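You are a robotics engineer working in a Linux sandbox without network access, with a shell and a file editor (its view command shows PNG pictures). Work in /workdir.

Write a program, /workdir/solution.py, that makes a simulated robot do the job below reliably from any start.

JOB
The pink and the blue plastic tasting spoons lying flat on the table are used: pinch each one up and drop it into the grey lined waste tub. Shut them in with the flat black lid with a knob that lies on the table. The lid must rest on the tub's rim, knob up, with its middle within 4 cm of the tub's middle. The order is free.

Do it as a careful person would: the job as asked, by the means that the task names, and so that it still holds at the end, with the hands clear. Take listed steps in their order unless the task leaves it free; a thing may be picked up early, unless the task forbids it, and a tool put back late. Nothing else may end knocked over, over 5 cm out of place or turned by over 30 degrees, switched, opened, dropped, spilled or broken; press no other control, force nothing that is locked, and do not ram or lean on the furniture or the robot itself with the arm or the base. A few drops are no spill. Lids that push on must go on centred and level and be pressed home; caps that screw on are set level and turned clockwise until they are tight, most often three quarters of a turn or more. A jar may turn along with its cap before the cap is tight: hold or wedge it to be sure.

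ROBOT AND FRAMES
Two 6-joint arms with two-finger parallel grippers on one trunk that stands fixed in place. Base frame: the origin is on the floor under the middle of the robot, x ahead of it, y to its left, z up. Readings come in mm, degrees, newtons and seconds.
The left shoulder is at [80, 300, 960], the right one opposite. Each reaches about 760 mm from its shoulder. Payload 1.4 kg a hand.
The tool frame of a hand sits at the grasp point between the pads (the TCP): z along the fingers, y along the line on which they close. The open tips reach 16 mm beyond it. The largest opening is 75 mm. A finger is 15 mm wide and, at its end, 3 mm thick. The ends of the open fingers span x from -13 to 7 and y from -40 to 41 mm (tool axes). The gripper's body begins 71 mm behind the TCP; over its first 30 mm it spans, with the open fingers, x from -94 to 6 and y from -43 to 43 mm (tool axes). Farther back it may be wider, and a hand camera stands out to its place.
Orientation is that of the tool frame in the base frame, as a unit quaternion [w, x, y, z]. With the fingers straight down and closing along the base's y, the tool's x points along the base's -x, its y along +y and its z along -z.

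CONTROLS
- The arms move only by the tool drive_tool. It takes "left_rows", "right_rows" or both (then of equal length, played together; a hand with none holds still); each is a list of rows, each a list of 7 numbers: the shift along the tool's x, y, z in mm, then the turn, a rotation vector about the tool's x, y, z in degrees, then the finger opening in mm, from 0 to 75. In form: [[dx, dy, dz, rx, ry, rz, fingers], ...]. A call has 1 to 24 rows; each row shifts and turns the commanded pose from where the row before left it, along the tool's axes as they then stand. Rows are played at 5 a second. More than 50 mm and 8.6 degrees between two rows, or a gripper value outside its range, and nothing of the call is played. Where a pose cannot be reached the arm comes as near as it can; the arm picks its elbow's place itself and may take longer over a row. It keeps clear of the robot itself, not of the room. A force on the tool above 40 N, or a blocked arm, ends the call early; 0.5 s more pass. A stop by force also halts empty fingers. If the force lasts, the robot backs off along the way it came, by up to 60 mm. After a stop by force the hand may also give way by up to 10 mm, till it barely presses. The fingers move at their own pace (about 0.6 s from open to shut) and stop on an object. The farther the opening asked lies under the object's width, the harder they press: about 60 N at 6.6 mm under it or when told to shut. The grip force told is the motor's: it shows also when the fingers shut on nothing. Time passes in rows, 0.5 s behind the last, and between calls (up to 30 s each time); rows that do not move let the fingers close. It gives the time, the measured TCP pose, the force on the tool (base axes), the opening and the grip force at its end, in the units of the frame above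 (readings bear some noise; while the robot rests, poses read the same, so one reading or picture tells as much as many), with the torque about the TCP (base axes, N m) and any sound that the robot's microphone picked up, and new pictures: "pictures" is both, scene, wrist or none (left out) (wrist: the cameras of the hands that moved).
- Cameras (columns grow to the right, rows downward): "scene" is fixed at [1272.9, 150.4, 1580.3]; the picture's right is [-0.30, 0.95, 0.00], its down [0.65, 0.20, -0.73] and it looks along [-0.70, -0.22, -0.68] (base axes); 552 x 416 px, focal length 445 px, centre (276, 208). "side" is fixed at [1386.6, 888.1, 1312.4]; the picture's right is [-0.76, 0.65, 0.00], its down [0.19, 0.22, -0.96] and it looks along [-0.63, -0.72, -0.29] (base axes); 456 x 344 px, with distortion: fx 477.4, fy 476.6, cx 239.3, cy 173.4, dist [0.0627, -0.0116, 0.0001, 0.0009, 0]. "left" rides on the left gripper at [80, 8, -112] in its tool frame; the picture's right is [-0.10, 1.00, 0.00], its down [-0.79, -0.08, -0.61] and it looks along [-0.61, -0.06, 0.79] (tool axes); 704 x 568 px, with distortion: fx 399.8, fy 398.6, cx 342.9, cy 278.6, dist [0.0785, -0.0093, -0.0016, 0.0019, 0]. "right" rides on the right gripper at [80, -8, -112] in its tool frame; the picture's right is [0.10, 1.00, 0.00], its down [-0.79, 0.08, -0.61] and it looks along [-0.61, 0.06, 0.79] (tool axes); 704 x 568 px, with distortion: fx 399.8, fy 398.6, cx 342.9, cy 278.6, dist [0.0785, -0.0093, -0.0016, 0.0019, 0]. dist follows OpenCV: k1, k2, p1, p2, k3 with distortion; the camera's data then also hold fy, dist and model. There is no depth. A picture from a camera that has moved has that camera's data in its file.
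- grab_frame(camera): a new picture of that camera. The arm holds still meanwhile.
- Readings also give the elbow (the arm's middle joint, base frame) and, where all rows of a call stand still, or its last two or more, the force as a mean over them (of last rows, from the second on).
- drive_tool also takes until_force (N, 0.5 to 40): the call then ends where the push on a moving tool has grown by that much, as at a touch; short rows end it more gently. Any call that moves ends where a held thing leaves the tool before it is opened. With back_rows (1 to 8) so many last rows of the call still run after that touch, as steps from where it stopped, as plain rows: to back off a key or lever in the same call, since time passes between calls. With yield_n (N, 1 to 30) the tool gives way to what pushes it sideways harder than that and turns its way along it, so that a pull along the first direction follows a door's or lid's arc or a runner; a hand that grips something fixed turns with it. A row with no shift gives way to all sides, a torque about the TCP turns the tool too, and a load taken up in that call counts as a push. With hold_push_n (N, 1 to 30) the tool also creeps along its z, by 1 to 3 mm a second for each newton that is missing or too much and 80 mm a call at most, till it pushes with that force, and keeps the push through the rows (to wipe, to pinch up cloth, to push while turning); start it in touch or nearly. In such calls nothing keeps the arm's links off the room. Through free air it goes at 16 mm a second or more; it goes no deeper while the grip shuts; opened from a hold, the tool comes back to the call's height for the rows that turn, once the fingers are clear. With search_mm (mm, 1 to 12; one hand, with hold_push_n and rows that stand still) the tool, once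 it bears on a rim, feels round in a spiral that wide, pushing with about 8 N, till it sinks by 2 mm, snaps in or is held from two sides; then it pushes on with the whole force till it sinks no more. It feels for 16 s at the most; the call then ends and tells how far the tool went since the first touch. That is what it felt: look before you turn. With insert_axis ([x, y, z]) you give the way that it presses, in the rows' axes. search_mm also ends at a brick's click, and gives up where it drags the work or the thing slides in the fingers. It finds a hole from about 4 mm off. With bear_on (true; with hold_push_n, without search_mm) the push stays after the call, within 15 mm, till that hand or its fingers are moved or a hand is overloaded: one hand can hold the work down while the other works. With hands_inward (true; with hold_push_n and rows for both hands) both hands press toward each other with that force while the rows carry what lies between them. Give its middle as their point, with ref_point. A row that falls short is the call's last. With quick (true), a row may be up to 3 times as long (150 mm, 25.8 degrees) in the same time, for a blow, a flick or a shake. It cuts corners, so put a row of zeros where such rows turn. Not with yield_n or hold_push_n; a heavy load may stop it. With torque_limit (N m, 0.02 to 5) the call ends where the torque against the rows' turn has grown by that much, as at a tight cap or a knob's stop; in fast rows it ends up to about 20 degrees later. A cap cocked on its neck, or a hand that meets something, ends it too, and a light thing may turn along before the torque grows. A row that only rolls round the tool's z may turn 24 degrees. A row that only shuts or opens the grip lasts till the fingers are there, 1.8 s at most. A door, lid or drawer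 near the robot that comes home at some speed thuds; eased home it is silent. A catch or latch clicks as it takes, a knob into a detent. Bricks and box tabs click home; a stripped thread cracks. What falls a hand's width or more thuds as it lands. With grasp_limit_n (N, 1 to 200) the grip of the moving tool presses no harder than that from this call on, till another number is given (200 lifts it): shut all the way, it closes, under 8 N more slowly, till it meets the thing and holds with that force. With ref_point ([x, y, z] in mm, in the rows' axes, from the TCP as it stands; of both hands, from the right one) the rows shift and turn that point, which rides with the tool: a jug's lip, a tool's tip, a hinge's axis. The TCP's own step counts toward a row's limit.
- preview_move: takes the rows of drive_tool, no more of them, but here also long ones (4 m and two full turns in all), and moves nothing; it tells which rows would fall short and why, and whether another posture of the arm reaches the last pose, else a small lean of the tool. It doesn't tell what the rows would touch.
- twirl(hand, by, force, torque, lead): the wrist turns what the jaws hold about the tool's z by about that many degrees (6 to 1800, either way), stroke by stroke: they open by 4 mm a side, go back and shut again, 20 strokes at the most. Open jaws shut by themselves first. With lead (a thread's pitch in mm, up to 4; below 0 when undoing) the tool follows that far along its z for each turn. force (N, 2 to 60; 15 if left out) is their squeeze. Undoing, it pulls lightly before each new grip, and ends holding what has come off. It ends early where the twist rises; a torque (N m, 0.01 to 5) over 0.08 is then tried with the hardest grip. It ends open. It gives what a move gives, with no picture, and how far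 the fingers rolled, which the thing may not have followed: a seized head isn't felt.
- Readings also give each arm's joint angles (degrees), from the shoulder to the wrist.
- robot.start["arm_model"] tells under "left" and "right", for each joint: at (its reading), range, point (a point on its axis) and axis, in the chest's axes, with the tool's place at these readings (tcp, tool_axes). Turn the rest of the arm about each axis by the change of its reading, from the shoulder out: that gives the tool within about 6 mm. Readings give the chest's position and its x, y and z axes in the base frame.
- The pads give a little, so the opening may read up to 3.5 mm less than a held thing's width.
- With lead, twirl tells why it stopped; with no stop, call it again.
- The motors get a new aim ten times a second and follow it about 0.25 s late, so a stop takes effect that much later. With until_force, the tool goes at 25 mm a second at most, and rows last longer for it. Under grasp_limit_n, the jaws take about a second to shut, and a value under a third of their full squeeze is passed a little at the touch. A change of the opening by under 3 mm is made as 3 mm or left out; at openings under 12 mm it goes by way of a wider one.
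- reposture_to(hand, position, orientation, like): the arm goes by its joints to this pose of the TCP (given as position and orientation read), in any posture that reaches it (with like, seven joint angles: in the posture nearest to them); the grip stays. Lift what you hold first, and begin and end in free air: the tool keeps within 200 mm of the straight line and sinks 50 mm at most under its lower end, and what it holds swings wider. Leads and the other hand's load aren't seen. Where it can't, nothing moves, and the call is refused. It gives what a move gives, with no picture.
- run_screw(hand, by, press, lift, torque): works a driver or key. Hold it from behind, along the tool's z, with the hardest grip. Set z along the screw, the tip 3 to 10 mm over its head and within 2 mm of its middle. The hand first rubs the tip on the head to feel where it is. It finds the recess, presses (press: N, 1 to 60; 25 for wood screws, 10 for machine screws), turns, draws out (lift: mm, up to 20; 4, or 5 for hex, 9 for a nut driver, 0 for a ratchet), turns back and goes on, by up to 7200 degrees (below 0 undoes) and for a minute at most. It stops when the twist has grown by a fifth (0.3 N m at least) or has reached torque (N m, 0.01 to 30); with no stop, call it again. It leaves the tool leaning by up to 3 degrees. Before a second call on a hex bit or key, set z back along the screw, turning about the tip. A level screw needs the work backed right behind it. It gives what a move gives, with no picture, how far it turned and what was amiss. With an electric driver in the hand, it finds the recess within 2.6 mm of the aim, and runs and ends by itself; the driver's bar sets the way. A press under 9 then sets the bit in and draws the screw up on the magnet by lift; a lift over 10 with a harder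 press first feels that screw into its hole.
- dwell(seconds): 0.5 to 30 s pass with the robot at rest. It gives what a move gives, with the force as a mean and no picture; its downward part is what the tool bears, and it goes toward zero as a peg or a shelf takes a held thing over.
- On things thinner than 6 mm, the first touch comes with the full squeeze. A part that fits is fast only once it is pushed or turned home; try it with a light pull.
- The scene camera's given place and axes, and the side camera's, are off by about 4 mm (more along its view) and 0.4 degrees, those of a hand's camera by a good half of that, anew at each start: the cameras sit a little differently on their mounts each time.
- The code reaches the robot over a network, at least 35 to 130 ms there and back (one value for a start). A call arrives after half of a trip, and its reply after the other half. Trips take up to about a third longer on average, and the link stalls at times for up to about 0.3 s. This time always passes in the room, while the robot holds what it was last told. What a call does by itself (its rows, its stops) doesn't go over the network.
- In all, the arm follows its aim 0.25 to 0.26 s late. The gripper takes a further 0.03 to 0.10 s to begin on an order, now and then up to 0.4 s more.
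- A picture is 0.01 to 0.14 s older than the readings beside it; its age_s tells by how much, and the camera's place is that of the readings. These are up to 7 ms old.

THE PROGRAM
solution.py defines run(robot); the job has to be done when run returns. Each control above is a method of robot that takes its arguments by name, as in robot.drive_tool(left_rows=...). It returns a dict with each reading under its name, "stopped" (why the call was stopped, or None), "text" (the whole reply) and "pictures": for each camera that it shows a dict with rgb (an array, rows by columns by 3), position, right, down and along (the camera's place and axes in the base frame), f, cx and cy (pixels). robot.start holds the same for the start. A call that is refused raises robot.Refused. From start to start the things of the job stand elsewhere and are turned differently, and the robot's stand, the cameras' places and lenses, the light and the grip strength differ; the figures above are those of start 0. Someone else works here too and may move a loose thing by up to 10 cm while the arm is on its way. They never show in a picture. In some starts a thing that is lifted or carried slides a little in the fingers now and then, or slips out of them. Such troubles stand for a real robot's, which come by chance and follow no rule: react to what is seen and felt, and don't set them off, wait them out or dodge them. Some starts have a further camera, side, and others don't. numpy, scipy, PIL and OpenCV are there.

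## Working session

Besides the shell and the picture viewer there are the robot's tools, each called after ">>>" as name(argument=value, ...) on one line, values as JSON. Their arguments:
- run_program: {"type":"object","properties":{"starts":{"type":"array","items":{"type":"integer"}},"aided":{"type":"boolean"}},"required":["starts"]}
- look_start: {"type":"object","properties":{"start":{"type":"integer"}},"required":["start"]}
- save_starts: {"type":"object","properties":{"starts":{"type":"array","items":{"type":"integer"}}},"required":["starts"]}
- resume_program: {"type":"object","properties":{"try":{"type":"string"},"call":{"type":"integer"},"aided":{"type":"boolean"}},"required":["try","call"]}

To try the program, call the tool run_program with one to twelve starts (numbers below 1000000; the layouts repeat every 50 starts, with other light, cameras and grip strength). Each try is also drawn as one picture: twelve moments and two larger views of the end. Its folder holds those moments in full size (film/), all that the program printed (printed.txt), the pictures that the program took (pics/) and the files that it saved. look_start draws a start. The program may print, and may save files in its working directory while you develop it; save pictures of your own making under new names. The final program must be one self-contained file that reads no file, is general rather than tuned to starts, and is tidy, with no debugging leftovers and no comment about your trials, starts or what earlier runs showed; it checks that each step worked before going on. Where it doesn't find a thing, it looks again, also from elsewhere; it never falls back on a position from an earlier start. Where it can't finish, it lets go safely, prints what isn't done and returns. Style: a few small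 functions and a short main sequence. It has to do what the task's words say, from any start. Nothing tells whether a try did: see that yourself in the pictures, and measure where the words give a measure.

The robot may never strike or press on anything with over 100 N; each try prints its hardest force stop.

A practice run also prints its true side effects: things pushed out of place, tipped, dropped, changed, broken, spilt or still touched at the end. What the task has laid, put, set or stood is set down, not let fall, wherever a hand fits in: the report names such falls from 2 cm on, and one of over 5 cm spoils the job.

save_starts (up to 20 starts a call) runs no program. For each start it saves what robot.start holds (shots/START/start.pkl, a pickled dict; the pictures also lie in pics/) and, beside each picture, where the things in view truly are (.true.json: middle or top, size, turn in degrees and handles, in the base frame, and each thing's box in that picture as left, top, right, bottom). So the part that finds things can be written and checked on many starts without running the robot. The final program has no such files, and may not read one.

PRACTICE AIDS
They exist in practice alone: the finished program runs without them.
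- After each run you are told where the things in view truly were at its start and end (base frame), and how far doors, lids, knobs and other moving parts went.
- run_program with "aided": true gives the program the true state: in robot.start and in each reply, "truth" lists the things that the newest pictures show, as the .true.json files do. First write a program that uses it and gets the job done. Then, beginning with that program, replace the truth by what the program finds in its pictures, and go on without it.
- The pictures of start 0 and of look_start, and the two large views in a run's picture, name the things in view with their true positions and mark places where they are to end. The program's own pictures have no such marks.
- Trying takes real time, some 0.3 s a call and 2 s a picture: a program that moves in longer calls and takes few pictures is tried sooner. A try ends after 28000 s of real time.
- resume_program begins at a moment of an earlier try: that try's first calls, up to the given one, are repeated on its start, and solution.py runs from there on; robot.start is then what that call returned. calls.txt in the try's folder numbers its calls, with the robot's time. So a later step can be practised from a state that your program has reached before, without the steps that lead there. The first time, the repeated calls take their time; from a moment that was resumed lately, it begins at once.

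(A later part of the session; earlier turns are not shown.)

View /workdir/v/a.png

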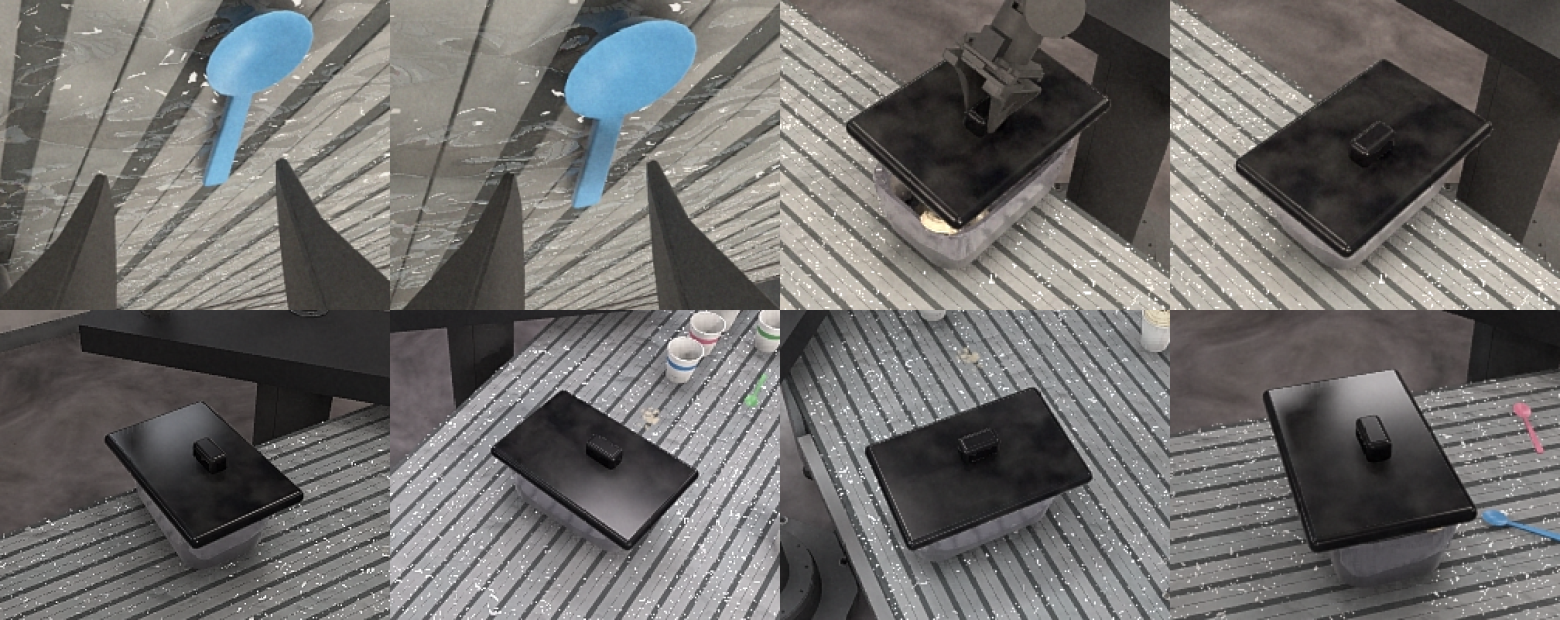

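```bash
cd /workdir && f=runs/009_start0/trace.txt; grep -E "spoon pink|TRUE" $f | cut -c1-130 | head -5; awk '/Drag/{f=1} f' $f | grep -vE "# lid|grab_frame (right|scene)$|# tub" | head -64 | cut -c1-125
```

```text
7 grab_frame scene TRUE spoon [345.0, 124.0, 752.0] 44.0 0; TRUE e tub [507.0, -75.0, 810.0] 45.0 0; TRUE spoon [477.0, 272.0, 752
  # spoon pink 0.79 [359.8 129.9 749.9  42.8  -0.    0. ]
  # spoon pink 0.93 [343.4 114.5 750.3  42.1   0.2  -1. ]
  # spoon pink 0.29 [342.8  74.8 724.3  41.2  -2.5 -25.1]
20 grab_frame scene TRUE spoon [313.0, 49.0, 752.0] 48.0 0;
  # Drag [inf  9.] [ -87.1   -8.6   32.2 -333.1   -0.    40. ] [-60. -40.]
75 t=136 r n=18 [ 660.8 -268.9  969.8    3.2   -0.2   41. ] w=74.9 g=0 F=[-8.4, -0.9, -2.8] 
76 t=138 r n=6 [ 671.9 -264.7  865.3    3.3   -0.2   40. ] w=74.9 g=0 F=[-0.3, -0.1, 1.7] 
  # still [55.9]
  # sight [ 784.8 -290.8  741.3  338.3    0.7    1. ] 0.51
79 t=142 r n=4 [ 680.8 -264.1  816.4    4.9    0.2   41.5] w=74.9 g=0 F=[-0.5, 1.1, 1.7] 
  # still [54.9]
  # sight [ 788.3 -291.5  736.2  342.1    3.4   -3.8] 0.55
82 t=147 r n=7 [ 683.9 -282.4  814.7    9.2    4.7   38. ] w=74.9 g=0 F=[-10.6, 0.8, 1.2] 
83 t=148 r n=3 [ 684.9 -282.2  816.6    9.2    4.7   38. ] w=74.9 g=0 F=[-4.3, 0.1, 0.5] 
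84 t=150 r n=3 [ 685.  -281.7  816.8    9.2    4.8   38.1] w=74.9 g=0 F=[0.8, -0.2, 0.3] 
85 t=151 r n=6 [ 700.8 -276.4  794.1    9.1    5.1   38.6] w=0.0 g=45 F=[-7.4, 0.2, 0.5] 
86 t=152 r n=3 [ 699.5 -275.8  789.4    9.     4.9   38.1] w=0.0 g=45 F=[-5.3, -0.2, 1.4] 
87 t=154 r n=5 [ 702.  -275.4  787.4    9.1    4.8   38.6] w=0.0 g=46 F=[-8.1, -0.1, 1.7] 
88 t=156 r n=4 [ 704.5 -275.5  787.4    9.     4.7   39.2] w=0.0 g=45 F=[6.0, 0.3, 4.9] 
89 t=157 r n=3 [ 705.6 -275.8  786.9    9.     4.7   39.2] w=0.0 g=45 F=[-6.0, -0.6, 3.6] 
90 t=158 r n=4 [ 705.5 -277.7  787.2    9.3    4.5   39.7] w=0.0 g=46 F=[5.6, -0.4, 1.9] 
91 t=160 r n=4 [ 704.9 -279.6  786.5    9.7    4.3   41.3] w=0.0 g=45 F=[9.3, 0.8, 3.1] 
92 t=161 r n=5 [ 698.5 -282.6  786.1    9.5    5.1   40. ] w=0.0 g=46 F=[4.2, 0.4, 4.1] 
93 t=162 r n=4 [ 692.1 -287.8  785.9    9.9    5.1   39.4] w=0.0 g=45 F=[3.2, 1.7, 5.5] 
94 t=164 r n=4 [ 682.7 -295.1  786.1    9.3    4.9   38.7] w=0.0 g=45 F=[7.7, 1.3, 5.0] 
95 t=165 r n=4 [ 673.3 -300.9  786.1    8.8    4.8   38.4] w=0.0 g=45 F=[12.0, 1.2, 4.6] 
96 t=166 r n=4 [ 666.4 -304.2  785.7    8.6    4.5   38.5] w=0.0 g=45 F=[9.2, 1.5, 5.9] 
97 t=168 r n=4 [ 659.  -308.   785.4    9.     4.4   38.4] w=0.0 g=45 F=[8.6, 1.5, 4.3] 
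98 t=169 r n=4 [ 656.  -309.3  785.1    9.5    4.7   39.2] w=0.0 g=46 F=[9.0, 1.5, 4.9] 
99 t=171 r n=4 [ 647.4 -315.   784.7    9.4    4.9   38.3] w=0.0 g=45 F=[3.7, 2.0, 6.2] 
100 t=172 r n=4 [ 640.6 -319.9  784.7    9.3    4.8   38.2] w=0.0 g=45 F=[7.0, 0.8, 5.8] 
101 t=173 r n=3 [ 639.4 -320.1  784.7    9.1    4.8   38.2] w=0.0 g=45 F=[7.7, 1.8, 6.1] 
102 t=174 r n=3 [ 637.8 -320.5  784.8    9.     4.6   38.3] w=0.0 g=45 F=[6.4, 1.5, 6.6] 
103 t=177 r n=10 [ 638.9 -318.1  787.5    9.4    4.5   38.7] w=0.0 g=45 F=[-4.1, 1.0, 0.3] 
104 t=179 r n=7 [ 614.2 -322.   818.1    8.9    4.9   36.4] w=0.0 g=45 F=[5.7, -0.3, -1.6] 
105 t=181 r n=7 [ 613.3 -321.4  960.7    8.8    5.    36.1] w=0.0 g=45 F=[-2.7, 1.0, -2.4] 
106 t=184 r n=15 [ 313.3 -563.   960.4  -45.5    0.3   10.6] w=0.0 g=45 F=[1.9, -2.2, 0.7] 
107 grab_frame scene TRUE r lid [713.0, -326.0, 774.0] -19.0 0;
  # Carry right 6 [ 0.  0. 44.] 5
110 t=194 r n=18 [ 672.4 -293.3  968.1  -19.     0.4   44.4] w=74.9 g=0 F=[1.0, 0.8, 0.4] 
111 t=195 r n=6 [ 683.1 -290.2  868.4  -18.7    0.    44.2] w=74.9 g=0 F=[1.0, -0.1, 2.1] 
  # still [50.6]
  # sight [ 720.3 -327.   745.9  341.9    0.1   -1. ] 0.5
114 t=200 r n=4 [ 685.7 -302.7  826.1  -18.5   -0.4   42.9] w=74.9 g=0 F=[-6.1, 0.8, 1.1] 
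  # still [49.4]
  # sight [ 719.1 -326.5  738.1  342.2    3.7   -1.8] 0.42
117 t=204 r n=5 [ 683.8 -309.   812.6  -17.4    3.1   41.8] w=74.9 g=0 F=[8.1, 0.2, 0.3] 
118 t=206 r n=3 [ 681.9 -310.   810.7  -17.7    3.5   41.5] w=74.9 g=0 F=[5.6, 0.2, -1.5] 
119 t=207 r n=3 [ 684.1 -310.   819.2  -17.9    3.8   42.2] w=74.9 g=0 F=[11.8, 0.1, -2.7] 
120 t=209 r n=8 [ 708.7 -313.4  792.7  -18.1    4.3   43.6] w=74.9 g=0 F=[-9.5, -0.8, 1.4] 
121 t=210 r n=5 [ 709.4 -314.1  789.4  -17.6    3.9   43.4] w=74.9 g=0 F=[-8.3, 0.1, 2.9] 
122 t=212 r n=4 [ 712.3 -314.8  788.2  -17.5    4.    43.9] w=74.9 g=0 F=[-13.3, 1.0, 5.6] 
123 t=213 r n=4 [ 713.5 -315.5  787.5  -17.5    4.    44.8] w=74.9 g=0 F=[-11.2, 0.9, 6.1] 
124 t=215 r n=4 [ 714.8 -318.2  787.4  -17.9    4.    45. ] w=74.9 g=0 F=[-6.0, -0.2, 5.9] 
126 t=216 r n=3 [ 714.4 -318.5  786.9  -17.8    3.9   44.8] w=60.8 g=60 F=[-7.3, 1.0, 6.0] 
  # Knob right 60.8 [ 9.3 -3.9 10.4 -0.   0.2  2.6]
127 t=218 r n=5 [ 705.2 -316.1  788.7  -17.9    3.4   41.8] w=60.5 g=59 F=[10.3, 0.0, 3.0] 
128 t=219 r n=4 [ 701.8 -315.   789.6  -18.     3.3   40.8] w=60.5 g=59 F=[14.0, 0.7, 0.0] 
129 t=221 r n=4 [ 697.6 -314.9  789.9  -17.9    3.1   40.2] w=60.5 g=58 F=[9.3, 0.3, -0.3] 
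130 t=223 r n=10 [ 668.3 -312.5  913.1  -18.2    2.9   35.8] w=60.5 g=58 F=[-3.6, 0.2, -1.9] 
131 t=225 r n=4 [ 676.7 -315.2  917.7  -17.6    3.5   40.2] w=60.5 g=58 F=[-3.8, 0.7, -3.6] 
132 t=226 r n=3 [ 679.  -316.   932.4  -17.9    3.4   41.8] w=59.8 g=54 F=[12.6, 1.5, -1.6] 
133 t=228 r n=17 [ 634.6 -209.3  951.7  -25.8    5.    45.4] w=0.0 g=40 F=[3.8, 1.4, -0.2] ['heard: thud', 'stopped in row 8 
  # Trouble: the lid is not in the right hand
134 t=232 r n=18 [ 312.1 -559.6  956.7  -46.    -0.1   10. ] w=0.0 g=40 F=[0.2, 1.9, -1.4] 
135 grab_frame scene TRUE r lid [651.0, -258.0, 774.0] -21.0 0;
  # Carry right 4 [90.  0. 52.] 0
137 t=242 r n=24 [ 592.3 -270.1  968.7   64.8   -0.8   50.6] w=74.9 g=0 F=[-10.2, 1.9, -3.6] 
```

```bash
cd /workdir && cat mk.sh && wc src/* && cat src/1_head.py src/2_arm.py
```

```text
cd /workdir
if [ "$1" = final ]; then cat src/*.py | grep -v '# DEBUG' > solution.py; else cat src/*.py dbg.py > solution.py; fi
python3 -m py_compile solution.py && wc -l solution.py
  127   600  4270 src/1_head.py
  117   661  5776 src/2_arm.py
  231  1523 11682 src/3_see.py
  122   936  6380 src/4_plan.py
  183   980  7723 src/5_steps.py
  780  4700 35831 total
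"""Drop the pink and the blue spoon into the waste tub and set the lid on it.

Lengths are in mm and angles in degrees. A place (of a thing) or a pose (of a hand) is
(x, y, z, yaw, bank, lean): turned about z, then about its own x, then about its own -y.
A hand with all three angles at zero points straight down and closes along the base's y.
"""
import cv2
import numpy as np
from scipy import ndimage
from scipy.optimize import least_squares
from scipy.spatial import cKDTree
from scipy.spatial.transform import Rotation


class Trouble(Exception):
    """A step did not work."""


def check(condition, complaint):
    if not condition:
        raise Trouble(complaint)


# ---------------------------------------------------------------- geometry

LEVEL = np.array([1, 1, 0, 0, 0, 0])


def turn(axes, angles):
    return Rotation.from_euler(axes, angles, degrees=True).as_matrix()


def grid(*axes):
    return np.stack(np.meshgrid(*axes, indexing="ij"), -1).reshape(-1, len(axes)).astype(float)


def wrap(angle, period=360):
    return (angle + period / 2) % period - period / 2


def ring(a, b, z, squareness=2.0, count=32):
    """Points round an ellipse, or with more squareness round a rounded rectangle."""
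    angle = np.linspace(0, 2 * np.pi, count, endpoint=False)
    rays = np.c_[np.cos(angle), np.sin(angle)]
    return np.c_[rays / np.linalg.norm(rays, squareness, axis=1, keepdims=True) * [a, b], np.full(count, z)]


def axes_of(place):
    return turn("ZXY", place[..., 3:] * [1, 1, -1])


def placed(points, place):
    """A thing's own points in the base frame, for one place or many."""
    return np.asarray(points) @ np.swapaxes(axes_of(place), -1, -2) + place[..., None, :3]


def own(points, place):
    """Points of the base frame in a thing's own axes."""
    return (points - place[..., None, :3]) @ axes_of(place)


def tool_axes(pose):
    return axes_of(pose) * [-1, 1, -1]


def as_pose(position, axes):
    angles = Rotation.from_matrix(axes * [-1, 1, -1]).as_euler("ZXY", degrees=True)
    return np.concatenate([position, angles * [1, 1, -1]], -1)


def gripping(place, grip):
    """The hand's pose for a grip that is given in the axes of a thing at that place."""
    axes = axes_of(place)
    return as_pose(place[..., :3] + (axes @ grip[..., :3, None])[..., 0], axes @ tool_axes(grip))


def shifted(pose, tool=(0, 0, 0), up=0):
    moved = np.array(pose, float)
    moved[..., :3] += tool_axes(moved) @ np.asarray(tool, float)
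    moved[..., 2] += up
    return moved


def at_height(pose, height):
    return shifted(pose, up=height - pose[..., 2])


def around(place, distance):
    steps = np.linspace(-distance, distance, 11)
    return place + grid(steps, steps, [0], [-12, 0, 12], [0], [0])


def apart(a, b):
    return np.linalg.norm(a[..., :2] - b[..., :2], axis=-1)


# ---------------------------------------------------------------- shapes

TABLE = 750.0
RIM = 109.0
CARRY_LEVEL = TABLE + RIM + 50
TUB = np.vstack([ring(107, 62, 0, 4.6), ring(122, 78, 50, 4.6), ring(127, 83, 103, 4.6)])
CUP = np.vstack([ring(r, r, z) for r, z in ((28, 20), (32, 45), (36, 71))])
SLAB = grid([-96, 96], [-144, 144], [1, 18])
KNOB = np.vstack([ring(17, 31, 19, 8), ring(17, 31, 44, 8), ring(13, 27, 49, 8)]) + [-14, 10, 0]
KNOB_MIDDLE = np.array([-14, 9.5, 33])
KNOB_WIDTHS = np.array([32, 60])
BOWL = np.vstack([ring(17, 12.3, 4.2), ring(9, 7, 1)]) + [37, 0, 0]
HANDLE = np.vstack([grid([-54], [-4.5, 4.5], [0.5, 3]), grid([22], [-2.8, 2.8], [1, 3])])
SPOON = np.vstack([BOWL, HANDLE])

SIDES = {"left": 1, "right": -1}
UPPER_ARM, FOREARM, WRIST_LINK, ELBOW_KINK = 264.0, 252.3, 74.0, 13.76
JOINT_MIN = np.array([-110, -60, 24, -84, -84, -114])
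JOINT_MAX = np.array([110, 114, 170, 84, 84, 114])
SHOULDER_PLATE = grid([110, 135, 160], np.arange(-430, 431, 10), [800, 830, 860])
TRAVEL_HEIGHT = 960

# In the tool's axes; the balls (x, y, z, radius) fill the hand, camera first.
WRIST = np.array([-44.1, 0, -166.3])
TIP = np.array([3.0, 0, 16])
BACK = np.array([0, 0, -32.0])
HAND_BALLS = np.vstack([
    [[86, 0, -120, 20], [50, 0, -118, 10], [15, 0, -116, 10], [-44, 0, -115, 32], [-44, 0, -170, 45]],
    grid([-8, -44, -80], [-32, 0, 32], [-72], [18]), grid([-8], [-28, 28], [-40], [15]), grid([-3], [-23, 23], [-15], [9])])


# ---------------------------------------------------------------- arms

class Arm:
    """One arm. Its joints are soft, so each move is reckoned from the measured pose."""

    def __init__(self, robot, name):
        self.robot, self.name, self.reply = robot, name, robot.start
        self.opening, self.holding = 75, None
        self.base = np.array([60.0, 300 * SIDES[name], 960])

    @property
    def pose(self):
        axes = Rotation.from_quat(np.roll(self.reply[self.name + "_orientation"], -1)).as_matrix()
        return as_pose(self.reply[self.name + "_position"], axes)

    @property
    def width(self):
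        return self.reply[self.name + "_gripper_width"]

    def slack(self, poses, pull=0):
        """Degrees left to the nearest joint limit, with the hand drawn toward the shoulder by pull."""
        axes = tool_axes(poses)
        wrist = poses[:, :3] + axes @ WRIST - self.base
        swing = np.degrees(np.arctan2(wrist[:, 1], wrist[:, 0]))
        pitch, side, roll = Rotation.from_matrix(turn("Z", -swing) @ axes).as_euler("YXZ", degrees=True).T
        out = np.hypot(wrist[:, 0], wrist[:, 1]) - 20 - pull
        span = wrist[:, 2] + 1j * out - WRIST_LINK * np.exp(1j * np.radians(pitch))
        bend = np.arccos(np.clip((abs(span) ** 2 - UPPER_ARM ** 2 - FOREARM ** 2) / (2 * UPPER_ARM * FOREARM), -1, 1))
        shoulder = np.angle(span / (UPPER_ARM + FOREARM * np.exp(1j * bend)), deg=True)
        elbow = np.degrees(bend) + ELBOW_KINK
        joints = np.stack(np.broadcast_arrays(swing, shoulder, elbow, pitch % 360 - shoulder - elbow, side, roll), -1)
        return np.minimum(joints - JOINT_MIN, JOINT_MAX - joints).min(-1)

    def within_reach(self, poses, slack=1):
        """The poses, drawn in or pushed out on their level as far as needed."""
        flat, pulls = poses.reshape(-1, 6), np.r_[np.arange(0, 17, 0.5) ** 2, -10, -25, -50]
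        pull = pulls[np.argmax(np.minimum(self.slack(flat, pulls[:, None]), slack), 0)]
        outward = (shifted(flat, WRIST) - np.r_[self.base, 0, 0, 0]) * LEVEL
        return (flat - outward * (pull / np.linalg.norm(outward, axis=1))[:, None]).reshape(poses.shape)

    def arc(self, start, goal, shares):
        """Poses on the way round the shoulder, at these shares of it."""
        path = start + np.multiply.outer(shares, goal - start)
        first, last = ((pose[..., :2] - self.base[:2]) @ [1, 1j] for pose in (start, goal))
        flat = first * np.exp(np.multiply.outer(shares, np.log(last / first)))
        path[..., :2] = self.base[:2] + np.stack([flat.real, flat.imag], -1)
        return path

    def drive(self, rows):
        rows = [[*map(float, row), float(self.opening)] for row in rows]
        self.reply = self.robot.drive_tool(**{self.name + "_rows": rows})
        if self.holding and self.width < 2:
            lost, self.holding = self.holding, None
            raise Trouble(f"the {lost} is not in the {self.name} hand")

    def grip(self, opening, thing=None):
        self.opening, self.holding = opening, thing
        self.drive(np.zeros((3, 6)))

    def head_for(self, goal, step=30, start=None):
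        """One smooth stroke toward the goal, with rows of about step mm."""
        start = self.pose if start is None else start
        way = goal - start
        count = int(max(np.linalg.norm(way[:3]), 6 * np.linalg.norm(way[3:])) / step) + 3
        eased = np.sin(np.linspace(0, np.pi / 2, count + 1)[1:]) ** 2
        path = np.vstack([start, self.within_reach(self.arc(start, goal, eased))])
        axes = Rotation.from_matrix(tool_axes(path))
        back = axes[:-1].inv()
        shifts, turns = back.apply(np.diff(path[:, :3], axis=0)), (back * axes[1:]).as_rotvec(degrees=True)
        parts = np.maximum(np.linalg.norm(shifts, axis=1) / 48, np.linalg.norm(turns, axis=1) / 8).astype(int) + 1
        self.drive(np.repeat(np.c_[shifts, turns] / parts[:, None], parts, 0)[:24])

    def move(self, goal, step=30, near=8):
        """Go as near to the goal as the arm reaches."""
        aim = self.within_reach(goal, 1 if near < 8 else 8)
        miss, stalls = np.inf, 0
        while True:
            before, miss = miss, max(abs(aim - self.pose)[:3].max(), 1.5 * abs(wrap(aim - self.pose))[3:].max())
            stalls += miss > before - 3
            if miss < near or stalls > 2:
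                break
            self.head_for(aim, step)
        check(miss < 20, f"the {self.name} arm did not get to its goal")

    def touch_down(self, drop):
        """Sink by about drop, and on until the hand sinks no more."""
        self.head_for(shifted(self.pose, up=-drop), 6)
        for _ in range(50):
            height = self.pose[2]
            self.head_for(shifted(self.pose, up=-5), 3)
            if height - self.pose[2] < 1.5:
                return
        raise Trouble(f"the {self.name} hand met nothing on its way down")

    def rise(self):
        if self.pose[2] < TRAVEL_HEIGHT - 15:
            self.move(at_height(self.pose, TRAVEL_HEIGHT), near=15)

    def go_over(self, goal):
        self.rise()
        self.move(at_height(goal, max(goal[2], TRAVEL_HEIGHT)), near=12)

    def swing_to(self, bearing, reach, height, lean):
        """Hold the hand out from the shoulder; the bearing counts outward."""
        yaw = bearing * SIDES[self.name]
        self.go_over(np.r_[self.base[:2] + reach * turn("Z", yaw)[:2, 0], height, yaw, 0, lean])

    def park(self):
        """Set down whatever is held, and get out of the cameras' way."""
        if self.holding:
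            self.touch_down(5)
            self.grip(min(75, self.width + 30))
        if self.pose[2] < TRAVEL_HEIGHT - 30:
            self.move(shifted(self.pose, BACK, 20), 10, near=15)
        self.swing_to(46, 360, TRAVEL_HEIGHT, 10)
```

```bash
cd /workdir && cat src/3_see.py
```

```text
# ---------------------------------------------------------------- seeing

DIRECTIONS = ring(1, 1, 0, count=36)[:, :2].T


def blur(image, sigma):
    return cv2.GaussianBlur(image, (0, 0), sigma)


def sample(image, pixels, outside=0.0):
    """The image's values at pixels of shape (rows, columns, 2)."""
    return cv2.remap(image, pixels.astype(np.float32), None, cv2.INTER_LINEAR, borderValue=(outside,) * 4)


class View:
    """A picture with its camera's data; colours are scaled so that the table reads 1."""

    def __init__(self, robot, camera):
        picture = robot.grab_frame(camera=camera)["pictures"][camera]
        self.eye = np.array(picture["position"], float)
        self.axes = np.array([picture["right"], picture["down"], picture["along"]], float)
        self.focal = np.array([picture["f"], picture.get("fy", picture["f"])])
        self.centre = np.array([picture["cx"], picture["cy"]]) - 0.5
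        self.lens = np.array(picture.get("dist", np.zeros(5)), float)
        self.sureness = 1 if camera in SIDES else 50
        rgb = picture["rgb"].astype(np.float32) + 1
        table = sample(rgb, self.project(grid(range(100, 900, 8), range(-600, 600, 8), [TABLE])[None]), np.nan)[0]
        low, high = np.nanpercentile(table[:, 1], [60, 85])
        self.rgb = rgb / np.median(table[(table[:, 1] >= low) & (table[:, 1] <= high)], 0)
        self.open = np.ones(rgb.shape[:2], np.float32)

    def project(self, points):
        local = (points - self.eye) @ self.axes.T
        x, y = np.moveaxis(local[..., :2] / np.maximum(local[..., 2:], 1), -1, 0).clip(-2, 2)
        k1, k2, p1, p2, _ = self.lens
        r = x * x + y * y
        gain = 1 + k1 * r + k2 * r * r + 2 * p1 * y + 2 * p2 * x
        return np.stack([x * gain + p2 * r, y * gain + p1 * r], -1) * self.focal + self.centre

    def on_level(self, pixels, level):
        rays = np.c_[(pixels - self.centre) / self.focal, np.ones(len(pixels))] @ self.axes
        return self.eye + rays * (level - self.eye[2]) / np.minimum(rays[:, 2:], -0.05)

    def strain(self, places, level):
        """How far places are tilted and off their level, in units of this camera's usual error."""
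        normals = axes_of(places)[..., 2]
        rise = self.eye[2] - level - np.sum((self.eye - places[..., :3]) * normals, -1)
        return np.stack([rise / 9, normals[..., 0] / 0.055, normals[..., 1] / 0.055], -1) * self.sureness

    def silhouette(self, points):
        hull = cv2.convexHull(self.project(points).round().astype(np.int32))
        return cv2.fillConvexPoly(np.zeros_like(self.open), hull, 1)

    def ignore(self, points):
        """Leave out what the convex body round these points hides."""
        self.open *= 1 - cv2.dilate(self.silhouette(points), np.ones((9, 9)))

    def ignore_hand(self, arm):
        finger = np.vstack([grid([-8, 8], [-2, 5], [18]), grid([-50, 8], [-2, 28], [-56])]) + [0, arm.width / 2, 0]
        body = np.vstack([grid([-94, 8], [-65, 65], [-54, -85]), grid([-130, -10], [-45, 45], [-270])])
        for part in (finger, finger * [1, -1, 1], body):
            self.ignore(placed(part * [-1, 1, -1], arm.pose))

    def slopes(self, image, sigma):
        """The image's gradient, scaled so that a step of 1 reads about 1."""
        field = np.dstack(np.gradient(image)[::-1]) * self.open[..., None]
        return blur(field, sigma) * 2.5 * float(np.hypot(sigma, 1))

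    def edge_fit(self, slopes, bodies, count, rate=np.positive):
        """Mean fall of an image across the outline of each convex body (bodies, points, 3)."""
        rays = bodies - self.eye
        flat = rays[..., :2] * [1, -1] / np.maximum(-rays[..., 2:], 1)
        hull = np.take_along_axis(bodies, np.argmax(flat @ DIRECTIONS, 1)[..., None], 1)
        outline = self.project(np.linspace(hull, np.roll(hull, -1, 1), count, False, axis=2)).reshape(len(hull), -1, 2)
        outline = outline.clip(-5, np.add(self.open.shape[::-1], 5))
        steps = np.roll(outline, -1, 1) - outline
        lengths = np.linalg.norm(steps, axis=2) + 1e-6
        across = sample(slopes, outline + steps / 2)
        fall = (across[..., 1] * steps[..., 0] - across[..., 0] * steps[..., 1]) / lengths
        return np.average(rate(fall), 1, lengths)


def look(arm, camera):
    view = View(arm.robot, camera)
    view.ignore_hand(arm)
    return view


def search(score, places, spread, sigma, rounds=10):
    """The best-scoring place and its score, by random steps that shrink along with the blur."""
    random = np.random.default_rng(0)
    for scale in np.geomspace(1, 0.06, rounds):
        batches = np.array_split(places, len(places) // 2000 + 1)
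        scores = np.concatenate([score(batch, max(0.8, sigma * scale)) for batch in batches])
        best = places[np.argsort(-scores)[:int(30 * scale) + 8]]
        a, b, c = random.choice(best, (3, 500))
        jitter = random.normal(size=a.shape) * random.random((len(a), 1)) * spread * 2 * scale
        places = np.vstack([best, a + (b - c) * random.random((len(a), 1)) ** 3 + jitter])
    return best[0], scores.max()


def tub_score(view):
    """The liner is more violet than table and floor; cream and glints say nothing."""
    r, g, b = np.moveaxis(blur(view.rgb, 0.7), -1, 0)
    violet = np.clip((b - g - 0.1 * (r - g)) / (g + 0.15) / 0.05, 0, 1) - 0.5
    violet *= 1 - np.clip(np.maximum((g - b - 0.02) / 0.03, (g - 1.1) / 0.1), 0, 1)
    return lambda places, sigma: view.edge_fit(view.slopes(violet, max(sigma, 2)), placed(TUB, places), 3)


def find_tub(view, last=None):
    """The tub's place. The place where it was last seen stands unless another fits clearly better."""
    score = tub_score(view)
    places = grid(range(280, 780, 30), range(-300, 330, 30), [TABLE], range(0, 180, 20), [0], [0])
    tub, fit = search(score, places, [15, 15, 0, 10, 0, 0], 7)
    print("tub", tub, round(fit, 2), None if last is None else score(last[None], 0).round(2).tolist())  # DEBUG
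    if last is not None:
        return tub if fit > score(last[None], 0)[0] + 0.1 else last
    return tub if fit > 0.3 else None


def darkness(view):
    return np.clip((0.8 - view.rgb[..., 1]) / 0.65, 0, 1)


def lid_score(view):
    """The lid is darker than all that lies round it."""
    dark = -np.log(view.rgb.mean(2).clip(0, 0.8) + 0.15)
    return lambda places, sigma: view.edge_fit(view.slopes(dark, sigma), placed(SLAB, places), 12, lambda f: np.tanh(1.5 * f))


def fit_lid(view, places):
    """The outline gives the lid's place; the knob sits off its middle and tells which way round it lies."""
    lid, score = search(lid_score(view), places, [12, 12, 0, 6, 0, 0], 5)
    both = lid + np.outer([0, 180], np.eye(6)[3])
    shade = np.log(view.rgb[..., 1] + 0.1)
    block = grid(range(-27, 0, 4), range(-17, 38, 9), range(19, 50, 5))
    detail = sample(abs(blur(shade, 0.7) - blur(shade, 2.5)), view.project(placed(block, both)))
    print("lid", both[np.argmax(detail.mean(1))], round(score, 2), 100 * detail.mean(1))  # DEBUG
    return both[np.argmax(detail.mean(1))], score


def find_lid(view, tub):
    """The lid's place on the table or on the tub."""
    on_table = grid(range(300, 920, 25), range(-520, 400, 25), [TABLE], range(0, 180, 12), [0], [0])
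    on_tub = grid(range(-90, 91, 18), range(-90, 91, 18), [RIM], range(0, 180, 10), [0], [0]) + tub
    lid, score = max(fit_lid(view, on_table), fit_lid(view, on_tub), key=lambda fit: fit[1])
    return lid if score > 0.3 else None


def sight_lid(view, lid, level):
    """The lid's place as the hand's camera has it. From low down the lid shines, but it stays smooth."""
    grey = blur(view.rgb.mean(2), 1)
    rough = cv2.morphologyEx(abs(grey - cv2.medianBlur(grey, 5)), cv2.MORPH_CLOSE, np.ones((11, 11)))
    slab = darkness(view) / 2 - np.tanh(rough / 0.02)
    knob = -np.log(cv2.morphologyEx(grey, cv2.MORPH_OPEN, np.ones((9, 9))) + 0.1)

    def score(places, sigma):
        fit = view.edge_fit(view.slopes(slab, sigma + 1), placed(SLAB, places), 20)
        fit += view.edge_fit(view.slopes(knob, sigma / 2), placed(KNOB, places), 6, lambda f: np.tanh(5 * abs(f))) / 2
        return fit - 0.008 * np.sum(view.strain(places, level) ** 2, 1)

    spread = np.array([15, 15, 8, 3, 3, 3])
    seen, fit = search(score, np.random.default_rng(0).normal(lid, spread, (6000, 6)), spread / 3, 12, 20)
    print("sight", seen, round(fit, 2))  # DEBUG
    return seen if fit > 0.25 else None


def tint(view, colour):
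    """Above 1 where the picture has the spoon's colour."""
    r, g, b = np.moveaxis(blur(view.rgb, 0.6), -1, 0)
    excess = np.minimum(r - g, 6 * (b - g) + 0.1) / 0.14 if colour == "pink" else np.minimum(b - r, 3 * (b - g)) / 0.18
    return excess / (np.maximum(r, b) + 0.3)


def patches(view, colour):
    strength = tint(view, colour)
    labels, count = ndimage.label(ndimage.binary_dilation(strength > 1, iterations=2))
    found = [(labels == label + 1) & (strength > 1) for label in range(count)]
    return [patch & (strength > 0.6 * np.median(strength[patch])) for patch in found if patch.sum() > 25]


def fit_spoon(view, patch):
    """The spoon that best fills the outline of a patch: how well it matches (0 to 1), and its place."""
    pixels = np.argwhere(patch)[:, ::-1]
    extent = (pixels @ DIRECTIONS).max(0) + 0.2
    points = view.on_level(pixels, TABLE)
    axis = np.linalg.eigh(np.cov(points.T))[1][:, -1]

    def errors(place):
        return np.r_[((view.project(placed(SPOON, place)) @ DIRECTIONS).max(0) - extent) / 2, view.strain(place, TABLE)]

    def match(place):
        model = view.silhouette(placed(BOWL, place)) + view.silhouette(placed(HANDLE, place)) > 0
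        return np.sum(model & patch) / np.sum(model | patch) - 0.006 * np.sum(view.strain(place, TABLE) ** 2)

    starts = [np.r_[points.mean(0), np.degrees(np.arctan2(axis[1], axis[0])) + flip, 0, 0] for flip in (0, 180)]
    spoon = max((least_squares(errors, start, loss="soft_l1", max_nfev=40).x for start in starts), key=match)
    return match(spoon), spoon


def find_spoon(view, colour):
    """The place of that spoon, if it is seen whole and lies on the table."""
    fits = [fit_spoon(view, patch) for patch in patches(view, colour)]
    match, spoon = max((fit for fit in fits if np.hypot(*fit[1][:2]) < 950), key=lambda fit: fit[0], default=(0, None))
    print("spoon", colour, round(match, 2), spoon)  # DEBUG
    return spoon if match > 0.66 else None


def shows_in_tub(view, colour, tub):
    inside = view.silhouette(placed(TUB[64:] * [0.9, 0.85, 1], tub)) * view.silhouette(placed(TUB[:64], tub))
    return np.sum(tint(view, colour) * inside > 1) > 12


def find_table_edge(view):
    """A place on the table's near edge whose x points onto the table, which is grooved while the floor is smooth."""
    grey = view.rgb.mean(2).clip(0.45, 1.1)
    rough = cv2.medianBlur(blur(abs(blur(grey, 0.7) - blur(grey, 2)), 2.5), 5)
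    points = grid(range(150, 1000, 12), range(-700, 400, 12), [TABLE])
    votes = sample(np.tanh(rough / 0.007 - 3) * view.open, view.project(points[None]))[0]
    edges = grid(range(0, 600, 10), [0], [TABLE], range(-60, 61, 3), [0], [0])
    return max(edges, key=lambda edge: votes[own(points, edge)[:, 0] > 0].sum())


def find_cups(view, tub):
    """Points on the paper cups beside the spoons, which show by their coloured bands."""
    view.ignore(placed(TUB * 1.15, tub))
    bands = [p for p in patches(view, "pink") + patches(view, "blue") if view.open[p].all() and fit_spoon(view, p)[0] < 0.3]
    spots = [view.on_level(np.argwhere(band)[:, ::-1], TABLE + 25).mean(0) for band in bands]
    return [CUP + [x, y, TABLE] for x, y, _ in spots if np.hypot(x, y) < 950] or None
```

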